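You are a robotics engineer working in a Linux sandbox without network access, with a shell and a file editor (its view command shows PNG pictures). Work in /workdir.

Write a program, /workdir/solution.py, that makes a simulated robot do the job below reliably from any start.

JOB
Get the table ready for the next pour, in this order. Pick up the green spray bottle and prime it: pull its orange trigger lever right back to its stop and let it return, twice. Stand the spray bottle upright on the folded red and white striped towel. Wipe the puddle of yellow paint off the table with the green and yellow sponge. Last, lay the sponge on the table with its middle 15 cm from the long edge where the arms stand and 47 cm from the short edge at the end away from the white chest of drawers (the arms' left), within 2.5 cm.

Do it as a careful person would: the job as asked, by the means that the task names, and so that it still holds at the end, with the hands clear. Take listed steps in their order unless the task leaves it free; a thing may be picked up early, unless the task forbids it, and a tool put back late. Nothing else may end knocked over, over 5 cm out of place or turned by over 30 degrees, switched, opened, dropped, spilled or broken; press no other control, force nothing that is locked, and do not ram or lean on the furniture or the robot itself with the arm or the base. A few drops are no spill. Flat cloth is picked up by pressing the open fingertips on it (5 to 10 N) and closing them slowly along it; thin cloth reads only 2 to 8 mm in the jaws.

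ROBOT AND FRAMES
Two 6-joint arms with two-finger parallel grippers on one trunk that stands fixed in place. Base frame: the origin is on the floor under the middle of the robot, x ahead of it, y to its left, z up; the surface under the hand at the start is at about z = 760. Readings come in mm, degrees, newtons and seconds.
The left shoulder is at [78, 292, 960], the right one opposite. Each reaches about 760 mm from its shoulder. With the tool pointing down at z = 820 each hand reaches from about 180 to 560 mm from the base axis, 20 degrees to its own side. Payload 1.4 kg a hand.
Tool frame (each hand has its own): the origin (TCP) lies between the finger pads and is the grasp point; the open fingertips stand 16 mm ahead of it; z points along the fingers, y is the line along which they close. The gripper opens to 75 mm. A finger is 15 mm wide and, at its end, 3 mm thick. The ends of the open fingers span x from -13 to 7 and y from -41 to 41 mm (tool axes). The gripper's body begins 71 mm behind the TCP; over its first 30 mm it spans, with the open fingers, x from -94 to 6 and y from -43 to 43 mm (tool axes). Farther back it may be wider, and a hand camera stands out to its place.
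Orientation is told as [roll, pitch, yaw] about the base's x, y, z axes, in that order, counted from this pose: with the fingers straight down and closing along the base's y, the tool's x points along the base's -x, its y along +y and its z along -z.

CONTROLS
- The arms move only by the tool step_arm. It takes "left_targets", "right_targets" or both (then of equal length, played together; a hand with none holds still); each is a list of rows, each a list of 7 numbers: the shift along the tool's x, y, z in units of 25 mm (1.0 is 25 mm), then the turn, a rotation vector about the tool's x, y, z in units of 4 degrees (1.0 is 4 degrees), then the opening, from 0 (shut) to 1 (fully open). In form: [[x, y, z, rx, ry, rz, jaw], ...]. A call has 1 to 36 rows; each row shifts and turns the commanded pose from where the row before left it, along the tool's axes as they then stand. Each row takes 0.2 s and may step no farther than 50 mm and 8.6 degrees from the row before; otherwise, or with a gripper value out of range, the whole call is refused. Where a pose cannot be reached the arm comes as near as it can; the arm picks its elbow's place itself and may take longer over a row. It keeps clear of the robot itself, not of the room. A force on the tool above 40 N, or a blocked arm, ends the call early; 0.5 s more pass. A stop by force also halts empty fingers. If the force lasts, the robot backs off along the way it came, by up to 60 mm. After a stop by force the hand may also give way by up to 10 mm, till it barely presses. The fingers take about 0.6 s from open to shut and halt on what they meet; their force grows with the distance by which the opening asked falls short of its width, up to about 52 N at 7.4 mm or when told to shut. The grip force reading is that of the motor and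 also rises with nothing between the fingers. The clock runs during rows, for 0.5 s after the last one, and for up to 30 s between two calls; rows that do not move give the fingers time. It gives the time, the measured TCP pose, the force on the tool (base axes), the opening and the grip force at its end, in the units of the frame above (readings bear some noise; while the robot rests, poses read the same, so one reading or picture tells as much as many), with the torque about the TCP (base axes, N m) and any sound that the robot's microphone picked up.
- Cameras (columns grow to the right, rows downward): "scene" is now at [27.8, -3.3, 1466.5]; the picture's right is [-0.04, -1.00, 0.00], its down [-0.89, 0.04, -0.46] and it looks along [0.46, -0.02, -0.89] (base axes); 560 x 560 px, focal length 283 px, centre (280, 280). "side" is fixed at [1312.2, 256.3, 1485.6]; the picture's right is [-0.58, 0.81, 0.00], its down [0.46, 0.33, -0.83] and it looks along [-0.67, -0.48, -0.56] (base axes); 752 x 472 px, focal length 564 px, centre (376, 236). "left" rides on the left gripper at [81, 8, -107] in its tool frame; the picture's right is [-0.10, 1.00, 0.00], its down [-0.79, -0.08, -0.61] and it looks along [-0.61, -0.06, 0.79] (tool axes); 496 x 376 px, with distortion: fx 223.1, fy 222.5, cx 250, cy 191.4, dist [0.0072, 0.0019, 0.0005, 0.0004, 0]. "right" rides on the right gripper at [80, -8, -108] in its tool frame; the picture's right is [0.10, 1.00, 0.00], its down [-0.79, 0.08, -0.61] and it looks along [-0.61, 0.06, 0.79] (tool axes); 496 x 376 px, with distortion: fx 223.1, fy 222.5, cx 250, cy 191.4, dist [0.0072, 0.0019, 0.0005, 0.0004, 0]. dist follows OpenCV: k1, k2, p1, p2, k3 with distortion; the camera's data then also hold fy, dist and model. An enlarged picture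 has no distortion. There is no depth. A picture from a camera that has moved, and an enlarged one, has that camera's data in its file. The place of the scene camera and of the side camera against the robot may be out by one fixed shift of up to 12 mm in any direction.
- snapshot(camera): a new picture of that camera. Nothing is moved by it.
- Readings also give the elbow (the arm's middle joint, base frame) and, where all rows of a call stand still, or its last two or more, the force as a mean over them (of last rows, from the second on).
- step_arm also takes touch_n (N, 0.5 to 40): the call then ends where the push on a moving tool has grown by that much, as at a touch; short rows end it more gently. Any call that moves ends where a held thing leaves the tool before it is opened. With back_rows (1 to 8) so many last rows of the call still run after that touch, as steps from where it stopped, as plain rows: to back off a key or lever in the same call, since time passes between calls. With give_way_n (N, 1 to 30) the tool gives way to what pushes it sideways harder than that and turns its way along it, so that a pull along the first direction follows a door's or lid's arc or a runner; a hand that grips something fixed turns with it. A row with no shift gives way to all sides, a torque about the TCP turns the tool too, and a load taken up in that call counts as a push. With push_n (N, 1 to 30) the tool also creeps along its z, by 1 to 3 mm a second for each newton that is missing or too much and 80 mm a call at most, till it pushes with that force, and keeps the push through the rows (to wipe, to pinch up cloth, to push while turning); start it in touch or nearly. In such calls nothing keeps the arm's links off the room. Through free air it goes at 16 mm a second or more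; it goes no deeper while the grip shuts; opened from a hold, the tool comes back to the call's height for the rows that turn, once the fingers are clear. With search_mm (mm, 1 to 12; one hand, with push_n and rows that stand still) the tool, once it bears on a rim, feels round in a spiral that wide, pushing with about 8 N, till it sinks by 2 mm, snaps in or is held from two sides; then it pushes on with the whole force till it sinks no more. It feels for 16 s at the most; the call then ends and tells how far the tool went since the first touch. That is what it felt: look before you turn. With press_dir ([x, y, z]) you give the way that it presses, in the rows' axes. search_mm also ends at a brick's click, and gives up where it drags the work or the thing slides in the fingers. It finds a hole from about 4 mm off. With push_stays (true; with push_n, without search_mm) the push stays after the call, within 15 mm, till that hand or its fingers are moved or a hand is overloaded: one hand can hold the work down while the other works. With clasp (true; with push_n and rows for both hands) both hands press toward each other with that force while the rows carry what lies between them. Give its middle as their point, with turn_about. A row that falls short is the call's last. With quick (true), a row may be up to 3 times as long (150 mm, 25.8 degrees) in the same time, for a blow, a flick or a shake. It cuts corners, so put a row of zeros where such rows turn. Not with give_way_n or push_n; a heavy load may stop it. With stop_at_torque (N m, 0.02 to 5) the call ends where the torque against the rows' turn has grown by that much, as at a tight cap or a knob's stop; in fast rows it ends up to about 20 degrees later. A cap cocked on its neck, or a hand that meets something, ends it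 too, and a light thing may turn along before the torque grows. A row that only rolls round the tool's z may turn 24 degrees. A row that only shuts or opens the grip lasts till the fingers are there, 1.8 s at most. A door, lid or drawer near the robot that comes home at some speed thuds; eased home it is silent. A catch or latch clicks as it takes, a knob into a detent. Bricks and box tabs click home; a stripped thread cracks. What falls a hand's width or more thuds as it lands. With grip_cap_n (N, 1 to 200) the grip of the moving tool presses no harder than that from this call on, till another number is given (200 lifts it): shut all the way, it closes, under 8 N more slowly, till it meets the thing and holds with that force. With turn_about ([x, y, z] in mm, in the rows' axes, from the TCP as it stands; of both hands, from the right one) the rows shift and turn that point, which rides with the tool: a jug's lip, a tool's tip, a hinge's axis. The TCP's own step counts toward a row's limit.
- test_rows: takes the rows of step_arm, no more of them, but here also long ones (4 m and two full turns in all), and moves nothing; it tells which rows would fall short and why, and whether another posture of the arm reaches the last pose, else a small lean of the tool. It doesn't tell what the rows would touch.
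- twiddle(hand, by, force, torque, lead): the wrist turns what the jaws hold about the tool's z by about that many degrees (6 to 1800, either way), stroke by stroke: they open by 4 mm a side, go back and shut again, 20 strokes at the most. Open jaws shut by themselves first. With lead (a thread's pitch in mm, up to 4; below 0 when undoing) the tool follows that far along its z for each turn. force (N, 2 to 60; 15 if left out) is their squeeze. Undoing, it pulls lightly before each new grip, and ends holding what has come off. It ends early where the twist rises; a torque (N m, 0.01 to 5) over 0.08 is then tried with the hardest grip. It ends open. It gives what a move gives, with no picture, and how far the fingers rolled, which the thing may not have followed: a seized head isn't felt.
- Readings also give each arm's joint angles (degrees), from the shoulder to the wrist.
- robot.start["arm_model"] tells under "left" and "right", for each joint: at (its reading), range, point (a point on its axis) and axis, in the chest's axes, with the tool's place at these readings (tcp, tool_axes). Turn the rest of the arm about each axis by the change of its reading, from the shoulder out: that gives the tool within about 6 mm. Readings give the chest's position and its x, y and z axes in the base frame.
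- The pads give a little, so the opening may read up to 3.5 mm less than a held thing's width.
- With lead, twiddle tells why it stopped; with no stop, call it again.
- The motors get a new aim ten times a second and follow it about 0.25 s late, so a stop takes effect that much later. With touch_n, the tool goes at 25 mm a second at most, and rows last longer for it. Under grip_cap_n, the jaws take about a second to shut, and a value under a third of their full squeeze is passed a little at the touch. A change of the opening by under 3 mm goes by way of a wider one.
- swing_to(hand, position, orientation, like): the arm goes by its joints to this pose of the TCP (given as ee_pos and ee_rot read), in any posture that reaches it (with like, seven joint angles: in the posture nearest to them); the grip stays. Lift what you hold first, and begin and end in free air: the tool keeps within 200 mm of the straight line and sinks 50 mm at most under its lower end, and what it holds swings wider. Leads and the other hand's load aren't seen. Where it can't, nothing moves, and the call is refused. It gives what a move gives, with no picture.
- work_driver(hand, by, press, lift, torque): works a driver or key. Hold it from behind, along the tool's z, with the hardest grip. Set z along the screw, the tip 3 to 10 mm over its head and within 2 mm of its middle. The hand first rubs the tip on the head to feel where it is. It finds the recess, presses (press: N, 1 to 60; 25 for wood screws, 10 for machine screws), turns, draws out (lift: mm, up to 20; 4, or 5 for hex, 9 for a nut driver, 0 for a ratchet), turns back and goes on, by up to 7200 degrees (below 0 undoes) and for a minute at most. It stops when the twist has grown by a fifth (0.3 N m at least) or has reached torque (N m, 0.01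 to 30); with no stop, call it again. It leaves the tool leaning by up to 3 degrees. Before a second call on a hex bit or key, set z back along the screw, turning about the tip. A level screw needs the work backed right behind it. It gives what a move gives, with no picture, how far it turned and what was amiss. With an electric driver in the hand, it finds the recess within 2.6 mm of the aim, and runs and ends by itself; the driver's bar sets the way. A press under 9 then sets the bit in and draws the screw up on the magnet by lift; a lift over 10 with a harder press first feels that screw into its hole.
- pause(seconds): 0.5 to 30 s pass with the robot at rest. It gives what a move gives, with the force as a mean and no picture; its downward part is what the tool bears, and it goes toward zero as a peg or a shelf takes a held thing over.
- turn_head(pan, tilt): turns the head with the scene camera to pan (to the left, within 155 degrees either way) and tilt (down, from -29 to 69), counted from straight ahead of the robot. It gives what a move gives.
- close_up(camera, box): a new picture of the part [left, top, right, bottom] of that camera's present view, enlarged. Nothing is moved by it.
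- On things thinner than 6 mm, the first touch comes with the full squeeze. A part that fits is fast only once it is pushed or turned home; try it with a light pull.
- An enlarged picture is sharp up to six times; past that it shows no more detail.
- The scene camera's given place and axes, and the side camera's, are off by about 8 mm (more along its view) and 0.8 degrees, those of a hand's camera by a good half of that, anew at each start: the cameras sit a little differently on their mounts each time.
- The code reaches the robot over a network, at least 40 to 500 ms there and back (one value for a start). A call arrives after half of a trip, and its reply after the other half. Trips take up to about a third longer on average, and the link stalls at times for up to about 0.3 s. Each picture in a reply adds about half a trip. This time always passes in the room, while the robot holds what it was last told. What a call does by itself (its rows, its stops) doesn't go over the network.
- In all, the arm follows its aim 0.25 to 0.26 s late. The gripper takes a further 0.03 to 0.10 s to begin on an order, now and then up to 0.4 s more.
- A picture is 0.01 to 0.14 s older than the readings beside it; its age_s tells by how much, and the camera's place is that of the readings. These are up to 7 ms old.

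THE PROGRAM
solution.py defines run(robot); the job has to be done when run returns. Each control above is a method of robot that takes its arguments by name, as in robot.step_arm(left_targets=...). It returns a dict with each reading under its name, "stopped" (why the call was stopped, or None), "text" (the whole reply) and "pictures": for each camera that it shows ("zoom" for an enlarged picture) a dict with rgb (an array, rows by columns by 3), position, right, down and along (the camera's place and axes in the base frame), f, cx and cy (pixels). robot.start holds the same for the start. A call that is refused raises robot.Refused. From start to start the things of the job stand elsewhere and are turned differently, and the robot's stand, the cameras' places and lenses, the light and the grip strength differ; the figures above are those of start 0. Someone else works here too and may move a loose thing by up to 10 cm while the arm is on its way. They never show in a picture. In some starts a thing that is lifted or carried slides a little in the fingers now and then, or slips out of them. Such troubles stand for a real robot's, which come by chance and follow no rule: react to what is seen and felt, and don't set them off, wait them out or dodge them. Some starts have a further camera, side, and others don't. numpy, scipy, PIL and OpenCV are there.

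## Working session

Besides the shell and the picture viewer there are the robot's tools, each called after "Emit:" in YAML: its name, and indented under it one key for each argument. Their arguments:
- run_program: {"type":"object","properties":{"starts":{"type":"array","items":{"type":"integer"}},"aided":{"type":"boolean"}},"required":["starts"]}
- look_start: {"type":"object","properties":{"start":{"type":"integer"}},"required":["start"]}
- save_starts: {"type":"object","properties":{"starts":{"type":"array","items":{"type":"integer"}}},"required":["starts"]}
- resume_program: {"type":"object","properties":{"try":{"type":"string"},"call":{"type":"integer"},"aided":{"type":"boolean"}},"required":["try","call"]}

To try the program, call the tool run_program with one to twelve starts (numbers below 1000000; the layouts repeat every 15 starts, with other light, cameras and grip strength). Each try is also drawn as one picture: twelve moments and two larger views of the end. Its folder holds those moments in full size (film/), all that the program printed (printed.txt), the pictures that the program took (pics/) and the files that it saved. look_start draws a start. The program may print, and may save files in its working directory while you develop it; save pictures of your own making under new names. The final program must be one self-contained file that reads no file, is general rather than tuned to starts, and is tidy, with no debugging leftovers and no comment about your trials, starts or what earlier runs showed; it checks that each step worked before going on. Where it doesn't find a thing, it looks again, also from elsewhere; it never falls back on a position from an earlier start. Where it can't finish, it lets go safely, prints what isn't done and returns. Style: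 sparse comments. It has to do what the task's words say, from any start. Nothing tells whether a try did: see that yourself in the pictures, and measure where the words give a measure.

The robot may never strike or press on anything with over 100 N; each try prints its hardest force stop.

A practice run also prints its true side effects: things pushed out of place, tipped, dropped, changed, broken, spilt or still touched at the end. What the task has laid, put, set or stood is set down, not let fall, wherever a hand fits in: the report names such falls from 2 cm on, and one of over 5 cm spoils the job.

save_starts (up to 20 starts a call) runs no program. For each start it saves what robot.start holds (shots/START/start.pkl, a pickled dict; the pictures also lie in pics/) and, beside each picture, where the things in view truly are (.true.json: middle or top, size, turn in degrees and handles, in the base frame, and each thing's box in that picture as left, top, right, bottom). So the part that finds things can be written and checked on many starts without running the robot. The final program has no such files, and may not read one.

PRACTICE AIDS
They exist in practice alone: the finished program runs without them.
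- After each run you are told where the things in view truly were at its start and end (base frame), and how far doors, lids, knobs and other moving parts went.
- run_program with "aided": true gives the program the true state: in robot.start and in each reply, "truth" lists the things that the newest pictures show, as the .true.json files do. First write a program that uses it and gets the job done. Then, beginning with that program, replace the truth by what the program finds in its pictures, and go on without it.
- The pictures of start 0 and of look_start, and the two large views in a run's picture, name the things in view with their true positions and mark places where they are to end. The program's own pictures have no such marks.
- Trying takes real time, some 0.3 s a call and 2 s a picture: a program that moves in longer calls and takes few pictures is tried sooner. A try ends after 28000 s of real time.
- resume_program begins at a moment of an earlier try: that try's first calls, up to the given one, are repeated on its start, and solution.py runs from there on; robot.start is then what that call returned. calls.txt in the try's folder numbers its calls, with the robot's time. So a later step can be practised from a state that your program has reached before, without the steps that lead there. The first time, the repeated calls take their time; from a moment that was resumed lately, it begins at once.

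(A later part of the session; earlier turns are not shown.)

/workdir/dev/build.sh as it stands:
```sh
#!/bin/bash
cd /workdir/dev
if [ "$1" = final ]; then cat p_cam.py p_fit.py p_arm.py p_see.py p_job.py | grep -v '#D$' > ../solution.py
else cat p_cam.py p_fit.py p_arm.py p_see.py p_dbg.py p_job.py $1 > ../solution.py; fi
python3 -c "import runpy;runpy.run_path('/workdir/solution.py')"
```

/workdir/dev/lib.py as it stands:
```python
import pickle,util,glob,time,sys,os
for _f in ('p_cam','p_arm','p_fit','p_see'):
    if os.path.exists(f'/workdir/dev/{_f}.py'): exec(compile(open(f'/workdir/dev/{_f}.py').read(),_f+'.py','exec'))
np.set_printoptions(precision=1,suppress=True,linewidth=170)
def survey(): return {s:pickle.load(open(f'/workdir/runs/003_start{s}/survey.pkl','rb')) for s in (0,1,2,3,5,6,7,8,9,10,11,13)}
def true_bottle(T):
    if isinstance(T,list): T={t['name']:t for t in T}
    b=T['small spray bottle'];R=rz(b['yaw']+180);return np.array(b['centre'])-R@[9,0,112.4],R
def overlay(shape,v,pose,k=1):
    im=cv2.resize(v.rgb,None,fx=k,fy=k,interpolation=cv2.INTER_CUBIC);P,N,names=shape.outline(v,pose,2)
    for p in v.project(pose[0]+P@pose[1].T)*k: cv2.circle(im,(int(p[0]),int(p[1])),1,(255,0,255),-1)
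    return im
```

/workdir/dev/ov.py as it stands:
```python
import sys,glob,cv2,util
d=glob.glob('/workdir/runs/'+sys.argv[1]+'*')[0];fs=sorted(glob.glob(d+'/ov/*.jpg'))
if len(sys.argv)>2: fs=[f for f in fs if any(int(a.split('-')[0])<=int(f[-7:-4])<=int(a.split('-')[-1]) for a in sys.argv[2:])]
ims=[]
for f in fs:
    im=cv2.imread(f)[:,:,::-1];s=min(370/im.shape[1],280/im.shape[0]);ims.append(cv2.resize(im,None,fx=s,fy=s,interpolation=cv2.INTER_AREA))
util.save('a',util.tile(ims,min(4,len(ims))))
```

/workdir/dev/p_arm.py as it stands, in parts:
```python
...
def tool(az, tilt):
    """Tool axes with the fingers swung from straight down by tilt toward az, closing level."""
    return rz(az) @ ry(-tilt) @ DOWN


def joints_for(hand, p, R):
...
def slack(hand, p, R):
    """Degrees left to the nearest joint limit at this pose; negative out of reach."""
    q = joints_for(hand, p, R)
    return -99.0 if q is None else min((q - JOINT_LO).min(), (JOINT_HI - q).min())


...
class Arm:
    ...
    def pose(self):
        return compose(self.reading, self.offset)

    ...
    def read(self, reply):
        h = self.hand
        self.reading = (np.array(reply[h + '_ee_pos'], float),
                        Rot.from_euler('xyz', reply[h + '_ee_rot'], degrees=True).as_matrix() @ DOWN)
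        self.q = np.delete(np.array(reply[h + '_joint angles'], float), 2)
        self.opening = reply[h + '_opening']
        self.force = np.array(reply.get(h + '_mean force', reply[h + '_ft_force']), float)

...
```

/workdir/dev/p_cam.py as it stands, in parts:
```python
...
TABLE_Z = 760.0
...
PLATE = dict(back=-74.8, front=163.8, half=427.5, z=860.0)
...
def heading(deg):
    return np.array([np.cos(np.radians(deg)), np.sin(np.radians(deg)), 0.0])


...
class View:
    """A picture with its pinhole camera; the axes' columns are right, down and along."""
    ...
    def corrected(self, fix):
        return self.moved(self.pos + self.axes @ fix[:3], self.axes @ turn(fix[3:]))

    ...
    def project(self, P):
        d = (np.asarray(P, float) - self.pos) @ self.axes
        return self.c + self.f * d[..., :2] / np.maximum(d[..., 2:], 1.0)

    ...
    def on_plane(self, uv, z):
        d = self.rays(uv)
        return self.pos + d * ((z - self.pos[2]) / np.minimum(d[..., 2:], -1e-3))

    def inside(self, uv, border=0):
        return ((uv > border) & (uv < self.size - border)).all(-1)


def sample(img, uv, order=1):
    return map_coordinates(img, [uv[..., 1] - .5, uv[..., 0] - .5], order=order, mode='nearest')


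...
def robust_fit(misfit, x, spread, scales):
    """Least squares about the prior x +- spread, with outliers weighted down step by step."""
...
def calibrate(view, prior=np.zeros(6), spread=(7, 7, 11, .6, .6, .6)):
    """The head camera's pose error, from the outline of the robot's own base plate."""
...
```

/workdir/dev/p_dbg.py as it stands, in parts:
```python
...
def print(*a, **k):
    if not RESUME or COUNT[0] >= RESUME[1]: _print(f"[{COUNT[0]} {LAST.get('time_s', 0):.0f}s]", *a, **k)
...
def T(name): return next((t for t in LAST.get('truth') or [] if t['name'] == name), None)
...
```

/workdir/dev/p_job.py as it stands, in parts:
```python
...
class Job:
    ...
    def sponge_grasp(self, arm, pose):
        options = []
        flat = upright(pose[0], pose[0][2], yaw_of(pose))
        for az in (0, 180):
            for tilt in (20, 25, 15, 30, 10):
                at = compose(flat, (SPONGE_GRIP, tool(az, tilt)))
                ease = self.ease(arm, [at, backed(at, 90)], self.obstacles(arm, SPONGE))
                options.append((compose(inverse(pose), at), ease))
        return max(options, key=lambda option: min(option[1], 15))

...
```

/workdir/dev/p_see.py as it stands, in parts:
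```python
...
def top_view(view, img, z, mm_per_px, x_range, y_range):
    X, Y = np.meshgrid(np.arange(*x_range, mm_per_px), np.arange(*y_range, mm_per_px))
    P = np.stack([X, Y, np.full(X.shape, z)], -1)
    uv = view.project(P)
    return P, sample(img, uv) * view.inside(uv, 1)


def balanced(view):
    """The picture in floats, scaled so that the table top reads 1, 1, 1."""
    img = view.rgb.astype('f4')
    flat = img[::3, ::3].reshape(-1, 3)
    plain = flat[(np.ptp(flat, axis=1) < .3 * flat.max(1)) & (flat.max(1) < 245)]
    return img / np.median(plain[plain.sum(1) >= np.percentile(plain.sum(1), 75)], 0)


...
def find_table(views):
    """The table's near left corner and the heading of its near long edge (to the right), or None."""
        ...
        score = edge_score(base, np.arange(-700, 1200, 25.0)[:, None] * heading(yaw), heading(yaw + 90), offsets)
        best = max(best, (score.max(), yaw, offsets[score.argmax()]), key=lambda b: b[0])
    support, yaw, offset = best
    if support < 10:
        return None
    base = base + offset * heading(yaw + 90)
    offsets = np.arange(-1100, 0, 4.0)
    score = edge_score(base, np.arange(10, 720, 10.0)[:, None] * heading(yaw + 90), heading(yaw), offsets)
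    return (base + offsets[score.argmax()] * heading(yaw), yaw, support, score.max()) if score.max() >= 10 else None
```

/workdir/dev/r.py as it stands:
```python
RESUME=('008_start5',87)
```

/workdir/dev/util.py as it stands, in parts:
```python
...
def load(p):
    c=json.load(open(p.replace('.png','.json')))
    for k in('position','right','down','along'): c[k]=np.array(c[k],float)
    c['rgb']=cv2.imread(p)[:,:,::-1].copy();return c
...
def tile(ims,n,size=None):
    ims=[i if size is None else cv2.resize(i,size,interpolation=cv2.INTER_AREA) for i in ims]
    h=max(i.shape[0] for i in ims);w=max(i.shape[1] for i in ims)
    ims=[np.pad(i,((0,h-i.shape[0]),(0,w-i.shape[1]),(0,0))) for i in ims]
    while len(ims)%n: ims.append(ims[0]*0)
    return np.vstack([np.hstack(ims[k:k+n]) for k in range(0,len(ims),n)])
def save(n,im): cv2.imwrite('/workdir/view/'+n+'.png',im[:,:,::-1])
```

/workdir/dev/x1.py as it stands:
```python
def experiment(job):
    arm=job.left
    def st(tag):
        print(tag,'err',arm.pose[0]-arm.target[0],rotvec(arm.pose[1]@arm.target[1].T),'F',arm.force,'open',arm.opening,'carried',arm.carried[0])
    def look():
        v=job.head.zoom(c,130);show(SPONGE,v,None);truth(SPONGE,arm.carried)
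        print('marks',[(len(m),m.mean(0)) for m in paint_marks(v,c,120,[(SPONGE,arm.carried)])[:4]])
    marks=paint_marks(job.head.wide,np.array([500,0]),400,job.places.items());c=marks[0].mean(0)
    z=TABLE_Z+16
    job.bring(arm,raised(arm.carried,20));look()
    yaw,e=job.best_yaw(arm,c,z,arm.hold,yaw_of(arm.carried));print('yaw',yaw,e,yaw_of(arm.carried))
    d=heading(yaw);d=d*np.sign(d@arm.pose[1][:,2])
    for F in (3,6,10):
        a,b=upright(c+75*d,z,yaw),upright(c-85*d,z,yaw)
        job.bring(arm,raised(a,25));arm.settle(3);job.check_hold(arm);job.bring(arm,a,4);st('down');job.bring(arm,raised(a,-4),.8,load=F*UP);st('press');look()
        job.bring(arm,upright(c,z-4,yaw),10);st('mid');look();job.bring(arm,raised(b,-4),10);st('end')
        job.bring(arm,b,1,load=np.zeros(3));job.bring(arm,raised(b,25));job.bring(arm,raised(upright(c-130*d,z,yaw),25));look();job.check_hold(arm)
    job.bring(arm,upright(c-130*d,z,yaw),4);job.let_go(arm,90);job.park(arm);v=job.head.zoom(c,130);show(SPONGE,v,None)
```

Emit:
resume_program:
  try: "008_start5"
  call: 87
  aided: true

```text
start 5: the program crashed; ended at 165 s after 5 calls; force stops 0; side effects: sponge is still touched; sponge was laid on the spill, not wiped over it; picture: runs/009_start5/film.png
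truly, at the start (base frame, mm): small spray bottle middle [431.0, 46.0, 872.0], turned 52.0 degrees; small spray bottle trigger middle [412.0, 22.0, 940.0], turned to -0.0 degrees (shut 0.0, open 20.0); folded tea towel middle [433.0, -177.0, 768.0], turned -138.0 degrees; sponge middle [473.0, 173.0, 776.0]; table front edge top [405.0, -300.0, 760.0], turned -90.0 degrees
truly, at the end (base frame, mm): small spray bottle middle [418.0, -180.0, 889.0], turned 60.0 degrees; small spray bottle trigger middle [403.0, -206.0, 957.0], turned to -0.0 degrees (shut 0.0, open 20.0); folded tea towel middle [433.0, -177.0, 768.0], turned -138.0 degrees; sponge middle [470.0, 174.0, 794.0]; table front edge top [405.0, -300.0, 760.0], turned -90.0 degrees; stand cup middle [738.0, 123.0, 786.0], turned -80.0 degrees; dryer switch middle [688.0, 478.0, 788.0], slid to -0.0 (shut 0.0, open 16.0); hair dryer middle [693.0, 438.0, 789.0], turned -103.0 degrees
truly, parts that move: small spray bottle trigger turns from 0 (shut) to 20 (open) degrees: -0 at the start, -0 to 20 on the way, -0 at the end; teal paint bottle nozzle turns from 0 (shut) to 180 (open) degrees: 0 at the start, 0 to 0 on the way, 0 at the end; gold paint bottle nozzle turns from 0 (shut) to 180 (open) degrees: -0 at the start, -0 to -0 on the way, -0 at the end; dryer switch slides from 0 (shut) to 16 (open) mm: -0 at the start, -0 to -0 on the way, -0 at the end
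[87 139s]   steer left sponge [-0.3 -0.8 -0.2] [-0.4 -0.  -0.1] 1.0
[87 139s]   miss 0 [ 0.9 -0.9  0.4]
[89 160s]   hold left 36.4 [0.3 0.2 8.1] [-1.2 -0.3  0.1] 0.6
[92 165s]      truth-mine [ 0.   1.5 -2.2] tilt None [np.float64(1.0)]
[92 165s] marks [(1222, array([579.2,  96.9, 761. ]))]
[92 165s] yaw 160 3.879323251687964 89.69901089406292
Traceback (most recent call last):
  File "solution.py", line 1235, in run
    Job(robot).do()
    ~~~~~~~~~~~~~^^
  File "solution.py", line 1226, in do
    experiment(self)
    ~~~~~~~~~~^^^^^^
  File "solution.py", line 1251, in experiment
    job.bring(arm,raised(a,25));arm.settle(3);job.check_hold(arm);job.bring(arm,a,4);st('down');job.bring(arm,raised(a,-4),.8,load=F*UP);st('press');look()
    ~~~~~~~~~^^^^^^^^^^^^^^^^^^
  File "solution.py", line 1027, in bring
    arm.move(compose(pose, inverse(arm.hold)), step, load)
    ~~~~~~~~^^^^^^^^^^^^^^^^^^^^^^^^^^^^^^^^^^^^^^^^^^^^^^
  File "solution.py", line 493, in move
    self.play(self.line(pose, step), load)
              ~~~~~~~~~^^^^^^^^^^^^
  File "solution.py", line 490, in line
    return [self.joints((p + k * (pose[0] - p), R @ turn(k * w))) for k in eased(count)]
            ~~~~~~~~~~~^^^^^^^^^^^^^^^^^^^^^^^^^^^^^^^^^^^^^^^^^^
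  File "solution.py", line 459, in joints
    raise Trouble(f'the {self.hand} hand cannot reach {p.round()}')
<run_path>.Trouble: the left hand cannot reach [627.  86. 808.]
```

```bash
cd /workdir/dev; cat > t23.py <<'EOF'
from lib import *
for tilt in (15,20,25,30,35,40):
    print(tilt,[(r,round(slack('left',np.array([60+r,300,783.]),tool(0,tilt))),round(joints_for('left',np.array([60+r,300,783.]),tool(0,tilt))[2]) if slack('left',np.array([60+r,300,783.]),tool(0,tilt))>-99 else 0) for r in (200,250,300,500,540,560,580,600,620)])
S=survey();CAL=pickle.load(open('cal.pkl','rb'));ims=[]
for s,d in S.items():
    v=View(d['scene']).corrected(CAL[s][0]);T=d['truth'];t=T['table front edge'];u=heading(t['yaw']);n=heading(t['yaw']+90);g=np.array(t.get('top',t.get('centre')))-450*u+30*n
    im=np.stack([top_view(v,v.rgb[...,c].astype('f4'),775,2.5,(100,850),(-400,650))[1] for c in range(3)],-1).astype('u1').transpose(1,0,2)[::-1,::-1].copy()
    px=lambda P:(int((650-P[1])/2.5),int((850-P[0])/2.5))
    cv2.circle(im,px(g),10,(0,255,0),1);cv2.putText(im,str(s),(5,20),0,.7,(255,255,0),2);ims.append(im)
util.save('a',util.tile(ims,4))
EOF
python3 t23.py
```

```text
15 [(200, 20, 155), (250, 32, 143), (300, 44, 131), (500, 40, 65), (540, 13, 38), (560, -99, 0), (580, -99, 0), (600, -99, 0), (620, -99, 0)]
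20 [(200, 16, 159), (250, 27, 148), (300, 38, 137), (500, 50, 75), (540, 30, 55), (560, 15, 40), (580, -99, 0), (600, -99, 0), (620, -99, 0)]
25 [(200, 11, 164), (250, 22, 153), (300, 33, 142), (500, 59, 84), (540, 42, 67), (560, 31, 56), (580, 16, 41), (600, -99, 0), (620, -99, 0)]
30 [(200, 6, 169), (250, 17, 158), (300, 28, 147), (500, 67, 92), (540, 51, 76), (560, 42, 67), (580, 31, 56), (600, 17, 42), (620, -99, 0)]
35 [(200, 1, 174), (250, 12, 163), (300, 23, 152), (500, 74, 99), (540, 60, 85), (560, 52, 77), (580, 43, 68), (600, 32, 57), (620, 17, 42)]
40 [(200, -4, 179), (250, 7, 168), (300, 18, 157), (500, 70, 105), (540, 67, 92), (560, 60, 85), (580, 52, 77), (600, 42, 67), (620, 32, 57)]
```

View /workdir/view/a.png

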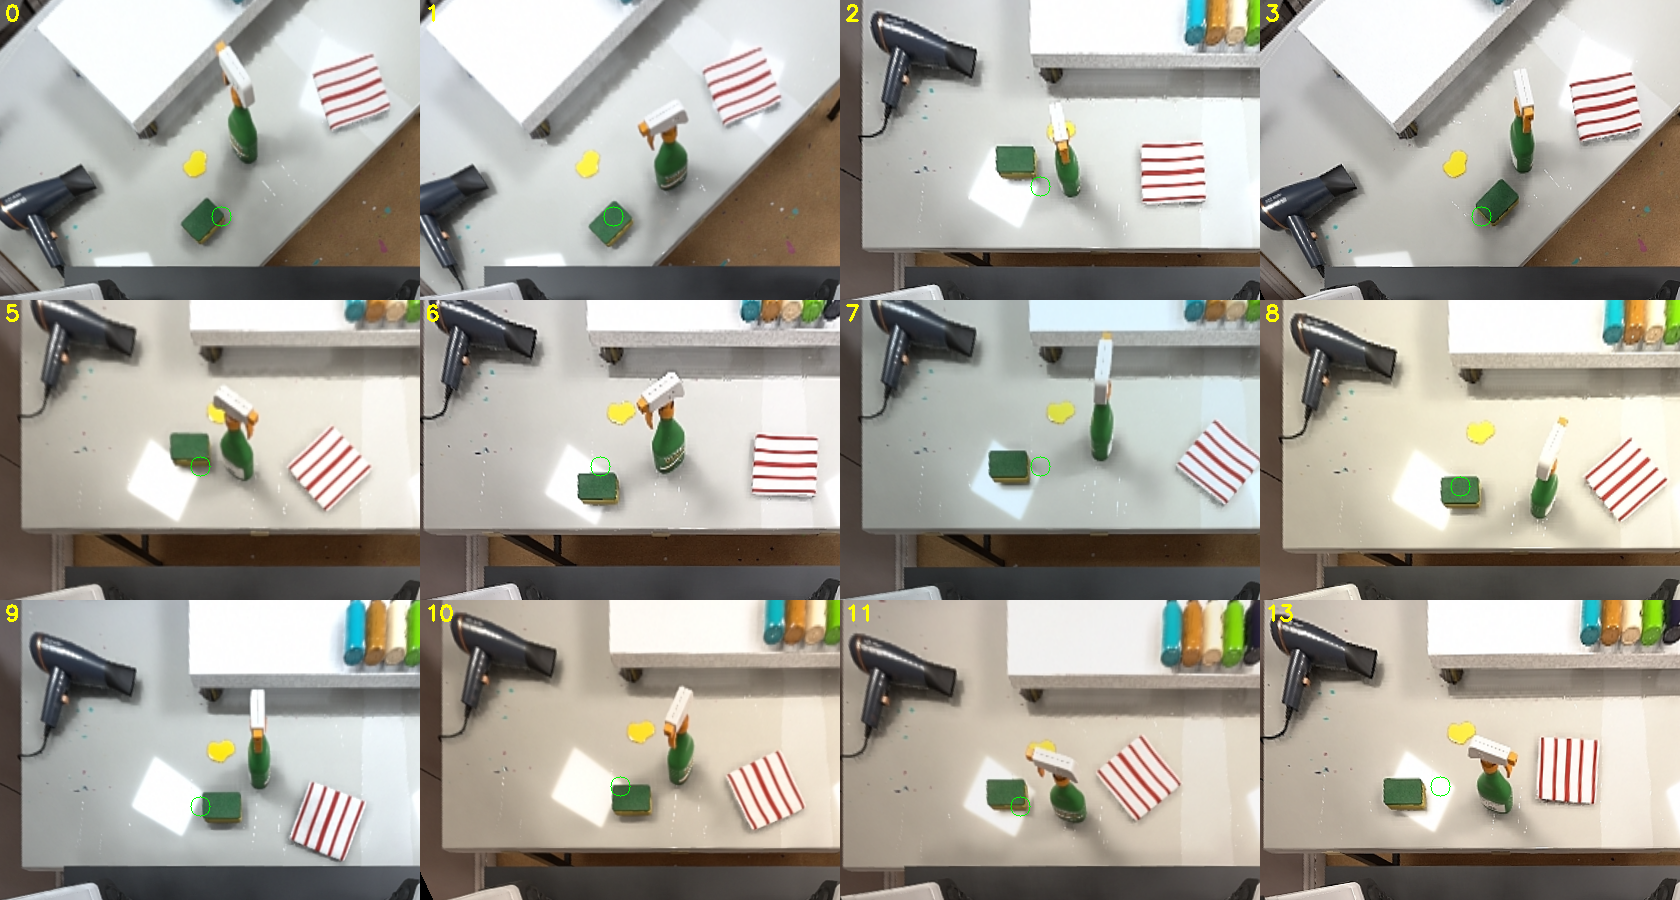

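```bash
cd /workdir/dev; sed -i 's/for tilt in (20, 25, 15, 30, 10):/for tilt in (30, 25, 20, 15, 10):/' p_job.py
python3 - <<'EOF'
s=open('x1.py').read()
s=s.replace("d=heading(yaw);d=d*np.sign(d@arm.pose[1][:,2])","d=heading(yaw+90);d=d*np.sign(-d[1])")
s=s.replace("c+75*d","c+65*d").replace("c-85*d","c-70*d").replace("c-130*d","c-130*d-[80,0,0]")
open('x1.py','w').write(s)
EOF
echo "RESUME=('008_start5',80)" > r.py; ./build.sh "x1.py r.py"
```

```text
(no output)
```

Emit:
resume_program:
  try: "008_start5"
  call: 80
  aided: true

```text
start 5: the program ran to its end; ended at 255 s after 63 calls; force stops 0; side effects: none; picture: runs/010_start5/film.png
truly, at the start (base frame, mm): small spray bottle middle [431.0, 46.0, 872.0], turned 52.0 degrees; small spray bottle trigger middle [412.0, 22.0, 940.0], turned to -0.0 degrees (shut 0.0, open 20.0); folded tea towel middle [433.0, -177.0, 768.0], turned -138.0 degrees; sponge middle [473.0, 173.0, 776.0]; table front edge top [405.0, -300.0, 760.0], turned -90.0 degrees
truly, at the end (base frame, mm): small spray bottle middle [418.0, -180.0, 889.0], turned 60.0 degrees; small spray bottle trigger middle [403.0, -206.0, 957.0], turned to -0.0 degrees (shut 0.0, open 20.0); folded tea towel middle [433.0, -177.0, 768.0], turned -138.0 degrees; sponge middle [546.0, 231.0, 776.0]; table front edge top [405.0, -300.0, 760.0], turned -90.0 degrees
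truly, parts that move: small spray bottle trigger turns from 0 (shut) to 20 (open) degrees: -0 at the start, -0 to 20 on the way, -0 at the end; teal paint bottle nozzle turns from 0 (shut) to 180 (open) degrees: 0 at the start, 0 to 0 on the way, 0 at the end; gold paint bottle nozzle turns from 0 (shut) to 180 (open) degrees: -0 at the start, -0 to -0 on the way, -0 at the end; dryer switch slides from 0 (shut) to 16 (open) mm: -0 at the start, -0 to -0 on the way, -0 at the end
3.8 carried [557.4  36.3 771.5]
[101 182s]      truth-mine [3.6 9.7 5.5] tilt None [np.float64(0.7)]
[101 182s] marks [(811, array([575.3, 106. , 761. ]))]
[102 185s] mid err [ -3.8 -16.7  -1.9] [-2.3  0.1 -1.6] F [ 3.7 -4.7  2.2] open 33.9 carried [575.1  81.3 770.2]
[103 185s]      truth-mine [0.9 4.7 5.8] tilt None [np.float64(2.3)]
[103 185s] marks []
[104 188s] end err [ -3.4 -10.1  -1.2] [-1.5  0.2 -0.9] F [-3.5 -1.5  2.9] open 33.8 carried [599.4 153.8 770.9]
[108 194s]      truth-mine [-0.3  4.2  2.7] tilt None [np.float64(1.0)]
[108 194s] marks []
[109 194s]   hold left 33.6 [ 0.7 -2.8 14.3] [-1.1  1.1 -4.9] 0.53
[110 200s]    settle left 1.5 0.5
[111 200s]   hold left 33.6 [-0.2 -5.6 13.8] [-0.4  0.9 -5.1] 0.52
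[112 203s] down err [-0.9 -1.4  0.1] [-0.1 -0.  -0.2] F [-5.2  3.4  2.8] open 33.7 carried [555.8  36.1 776.1]
[113 205s] press err [-2.4 -1.7 -1.8] [-0.1  0.1 -0. ] F [-1.2  1.3  6.8] open 33.8 carried [554.3  35.8 770.2]
[114 205s]      truth-mine [ 8.7 14.2  6.8] tilt None [np.float64(0.1)]
[114 205s] marks [(26, array([535.6,  88.5, 761. ]))]
[115 208s] mid err [ -8.4 -28.4  -2.9] [-3.9  1.  -2.8] F [ 1.1 -5.2  5.7] open 34.0 carried [570.1  69.4 769.5]
[116 208s]      truth-mine [5.9 7.6 6.5] tilt None [np.float64(4.1)]
[116 208s] marks []
[117 211s] end err [ -5.8 -21.6  -3.3] [-3.4  0.8 -2.2] F [-5.7 -2.8  5.1] open 33.5 carried [596.7 142.1 769.1]
[121 217s]      truth-mine [4.3 7.7 1.2] tilt None [np.float64(0.9)]
[121 217s] marks []
[122 217s]   hold left 33.6 [-0.3 -5.9 13.6] [-0.2 -0.  -0.8] 0.55
[123 223s]    settle left 2.2 0.2
[124 223s]   hold left 33.6 [-0.4 -6.  13.4] [0.2 0.1 0.2] 0.5
[125 226s] down err [-0.9  0.9  2. ] [-0.2  0.1 -0.1] F [-1.1  0.   3.3] open 33.6 carried [555.8  38.4 778. ]
[126 228s] press err [-3.  -0.9 -4.8] [-0.4  0.7 -0.4] F [-7.1  5.3 10.7] open 33.8 carried [553.5  36.6 767.2]
[127 228s]      truth-mine [ 8.5 13.4  8.8] tilt None [np.float64(0.7)]
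[127 228s] marks [(6, array([531.7,  88.1, 761. ]))]
[128 231s] mid err [-15.6 -39.6  -5.8] [-6.1  2.5 -3.9] F [-0.2 -6.2  9.2] open 34.0 carried [562.4  57.9 767. ]
[129 231s]      truth-mine [6.6 6.1 9. ] tilt None [np.float64(6.6)]
[129 231s] marks []
[130 235s] end err [-13.9 -36.   -6.2] [-6.4  2.7 -4. ] F [-1.9 -3.8  8.6] open 32.4 carried [587.9 127.1 766.6]
[134 241s]      truth-mine [4.8 7.9 0.1] tilt None [np.float64(1.0)]
[134 241s] marks []
[135 241s]   hold left 32.4 [ 0.3 -6.6 14.1] [ 0.2 -0.1 -0.3] 0.52
[140 251s]   travel left 2 55 32
```

```bash
cd /workdir/dev; python3 ov.py 010_start5 86-200; grep -v 'settle\|steer' ../runs/010_start5/printed.txt | head -30 | cut -c1-170
```

```text
[80 122s] find sponge [472.2 171.5 775.7] 90 0 1.0
[80 122s] sponge grasp [-173.9   -0.    46.6] 25.41260739660106
[80 122s]   travel left 2 53 32
[88 155s]   miss 42 [0.7 0.2 0.8]
[90 157s]   miss 0 [-0.3  0.6 -0.4]
[92 164s]   hold left 35.0 [ 0.2 -0.1  8.5] [-0.5  0.6  0.3] 0.72
[95 167s]      truth-mine [ 0.6  1.2 -3.5] tilt None [np.float64(1.6)]
[95 167s] marks [(1300, array([579.5,  98.7, 761. ]))]
[95 167s] yaw 160 25.0 90.13472332092893
[98 176s]   hold left 33.8 [ 2.7 -1.6 15.3] [-1.8 -0.6 -1.2] 0.51
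[99 179s] down err [ 1.3 -1.7  4.9] [-0.5 -0.4 -0.2] F [-3.7  3.5  1. ] open 33.8 carried [558.2  35.7 780.9]
[100 182s] press err [ 0.5 -1.1 -0.5] [-0.3 -0.6  0.1] F [ 0.4 -0.9  4.3] open 33.8 carried [557.4  36.3 771.5]
[101 182s]      truth-mine [3.6 9.7 5.5] tilt None [np.float64(0.7)]
[101 182s] marks [(811, array([575.3, 106. , 761. ]))]
[102 185s] mid err [ -3.8 -16.7  -1.9] [-2.3  0.1 -1.6] F [ 3.7 -4.7  2.2] open 33.9 carried [575.1  81.3 770.2]
[103 185s]      truth-mine [0.9 4.7 5.8] tilt None [np.float64(2.3)]
[103 185s] marks []
[104 188s] end err [ -3.4 -10.1  -1.2] [-1.5  0.2 -0.9] F [-3.5 -1.5  2.9] open 33.8 carried [599.4 153.8 770.9]
[108 194s]      truth-mine [-0.3  4.2  2.7] tilt None [np.float64(1.0)]
[108 194s] marks []
[109 194s]   hold left 33.6 [ 0.7 -2.8 14.3] [-1.1  1.1 -4.9] 0.53
[111 200s]   hold left 33.6 [-0.2 -5.6 13.8] [-0.4  0.9 -5.1] 0.52
[112 203s] down err [-0.9 -1.4  0.1] [-0.1 -0.  -0.2] F [-5.2  3.4  2.8] open 33.7 carried [555.8  36.1 776.1]
[113 205s] press err [-2.4 -1.7 -1.8] [-0.1  0.1 -0. ] F [-1.2  1.3  6.8] open 33.8 carried [554.3  35.8 770.2]
[114 205s]      truth-mine [ 8.7 14.2  6.8] tilt None [np.float64(0.1)]
[114 205s] marks [(26, array([535.6,  88.5, 761. ]))]
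[115 208s] mid err [ -8.4 -28.4  -2.9] [-3.9  1.  -2.8] F [ 1.1 -5.2  5.7] open 34.0 carried [570.1  69.4 769.5]
[116 208s]      truth-mine [5.9 7.6 6.5] tilt None [np.float64(4.1)]
[116 208s] marks []
[117 211s] end err [ -5.8 -21.6  -3.3] [-3.4  0.8 -2.2] F [-5.7 -2.8  5.1] open 33.5 carried [596.7 142.1 769.1]
```

View /workdir/view/a.png

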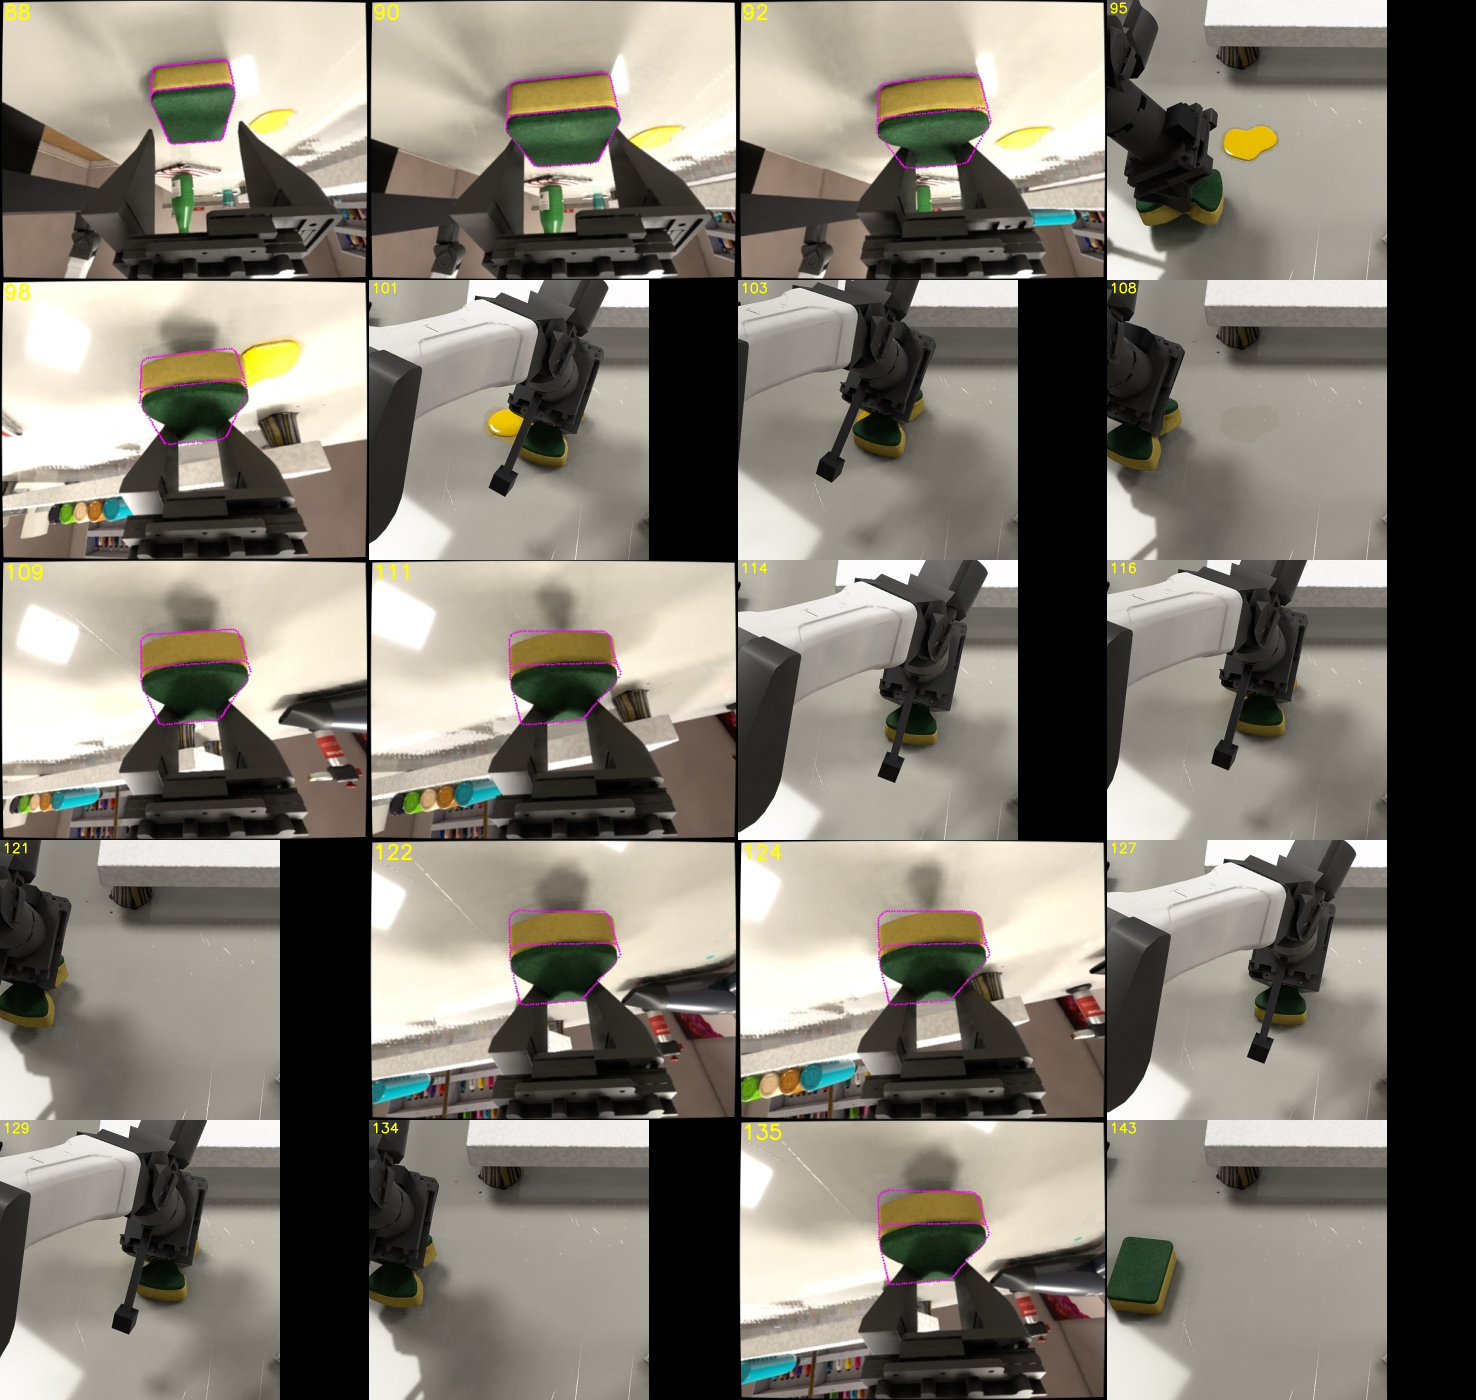

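```bash
cd /workdir/dev; cat > t24.py <<'EOF'
from lib import *
S=survey();CAL=pickle.load(open('cal.pkl','rb'));ims=[]
for s in (0,2,5,8,9,11):
    d=S[s];t=d['truth']['table front edge'];u=heading(t['yaw']);n=heading(t['yaw']+90);c=np.array(t.get('top',t.get('centre')))-920*u-120*n
    v0=View(d['scene']);f0=calibrate(v0)[0];v1=View(d['left']);f1=calibrate(v1,f0,(7,7,7,.05,.05,.05))[0]
    def rect(v,ra,rb,k):
        A,B=np.meshgrid(np.arange(*ra,k[0]),np.arange(rb[1],rb[0],-k[1]));uv=v.project(c+A[...,None]*u+B[...,None]*n).astype('f4')-.5
        return cv2.remap(v.rgb,uv[...,0],uv[...,1],cv2.INTER_CUBIC)
    a=rect(v0.corrected(f0),(-50,1750),(-45,45),(2,.75));a[60,::8]=(255,0,0)
    b=rect(v1.corrected(f1),(-45,45),(-50,800),(.75,1)).transpose(1,0,2)[::-1,::-1].copy();b[60,::8]=(255,0,0)
    ims.append(np.hstack([a,b]))
util.save('a',util.tile(ims,1))
print(S[0]['truth']['table front edge'])
EOF
python3 t24.py
```

```text
{'name': 'table front edge', 'top': [605.0, -244.0, 760.0], 'size': [1100.0, 240.0], 'yaw': -45.0}
```

View /workdir/view/a.png

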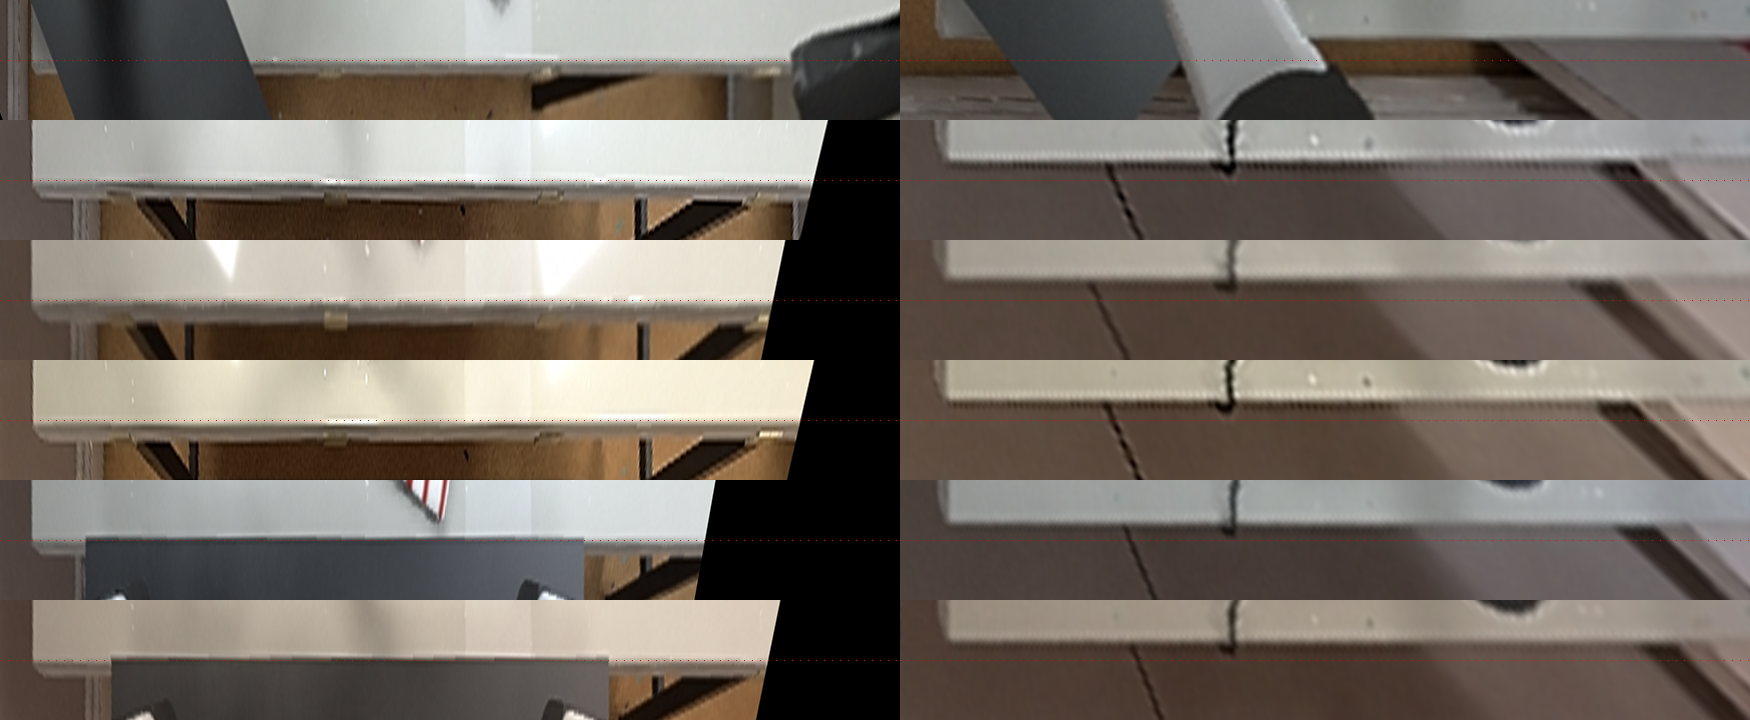

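```bash
cd /workdir/dev; python3 - <<'EOF'
s=open('p_see.py').read()
s=s.replace("""    return (base + offsets[score.argmax()] * heading(yaw), yaw, support, score.max()) if score.max() >= 10 else None
""","""    return refine_table(views, base + offsets[score.argmax()] * heading(yaw), yaw) if score.max() >= 10 else None


def behind_plate(view, P):
    Q = view.on_plane(view.project(P), PLATE['z'])
    return (Q[..., 0] < PLATE['front'] + 5) & (abs(Q[..., 1]) < PLATE['half'] + 5)


def refine_table(views, corner, yaw):
    \"\"\"Fits the corner to the places where the top's brightness first drops, going outward.\"\"\"
    across, rims = np.arange(32, -30, -1.0), []
    for along, inward, length in ((yaw, yaw + 90, 1500), (yaw + 90, yaw, 600)):
        P = corner + np.arange(20, length, 8.0)[:, None, None] * heading(along) + across[:, None] * heading(inward)
        rim = []
        for view in views:
            level = sample(balanced(view).mean(-1), view.project(P))
            top = np.median(level[:, :10], axis=1)
            k = (level < .89 * top[:, None]).argmax(1)
            found = P[np.arange(len(k)), k]
            keep = (top > .55) & (k > 10) & view.inside(view.project(P), 2).all(1) & ~behind_plate(view, found - 8 * heading(inward))
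            rim.append(found[keep])
        rims.append(np.vstack(rim))

    def misfit(x):
        at = np.r_[x[:2], TABLE_Z]
        return np.r_[(rims[0] - at) @ heading(x[2] + 90), (rims[1] - at) @ heading(x[2])]

    x = robust_fit(misfit, np.r_[corner[:2], yaw], np.array([10, 10, 1.0]), (8, 4, 2, 2))
    return np.r_[x[:2], TABLE_Z], x[2]
""")
open('p_see.py','w').write(s)
EOF
cat > t25.py <<'EOF'
from lib import *
S=survey()
for s,d in S.items():
    t=d['truth']['table front edge'];u=heading(t['yaw']);n=heading(t['yaw']+90);g=np.array(t['top'])-450*u+30*n
    v0=View(d['scene']);f0,s0=calibrate(v0);v1=View(d['left']);f1,s1=calibrate(v1,f0,(7,7,7,.05,.05,.05))
    t0=time.time();c,yaw=find_table([v0.corrected(f0),v1.corrected(f1)]);m=c+470*heading(yaw)+150*heading(yaw+90)
    print(s,round((m-g)@u,1),round((m-g)@n,1),round(yaw-t['yaw'],2),s0,s1,round(time.time()-t0,1))
EOF
python3 t25.py
```

```text
0 16.9 -3.0 0.23 [105, 75, 111, 26] [60, 0, 108, 9] 1.5
1 14.4 -1.3 0.04 [101, 72, 109, 43] [61, 13, 110, 47] 0.8
2 15.1 -0.7 -0.02 [110, 53, 19, 73] [85, 17, 1, 72] 1.0
3 13.5 -1.2 0.07 [107, 76, 116, 32] [60, 20, 117, 32] 1.1
5 15.8 -0.6 -0.02 [108, 68, 13, 72] [76, 3, 20, 68] 1.1
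6 16.7 -1.3 0.11 [108, 64, 22, 75] [80, 5, 2, 69] 0.9
7 14.5 -0.7 0.05 [110, 66, 27, 73] [75, 9, 6, 73] 0.7
8 16.0 -1.1 0.1 [105, 52, 18, 71] [83, 7, 1, 71] 0.8
9 13.7 0.5 0.05 [108, 52, 120, 71] [71, 0, 119, 71] 0.8
10 15.0 -1.4 0.07 [107, 65, 0, 74] [67, 3, 0, 67] 0.7
11 15.5 -0.0 0.03 [108, 53, 120, 76] [77, 15, 120, 63] 0.8
13 17.8 -1.3 0.08 [107, 57, 12, 72] [66, 9, 0, 65] 0.7
```

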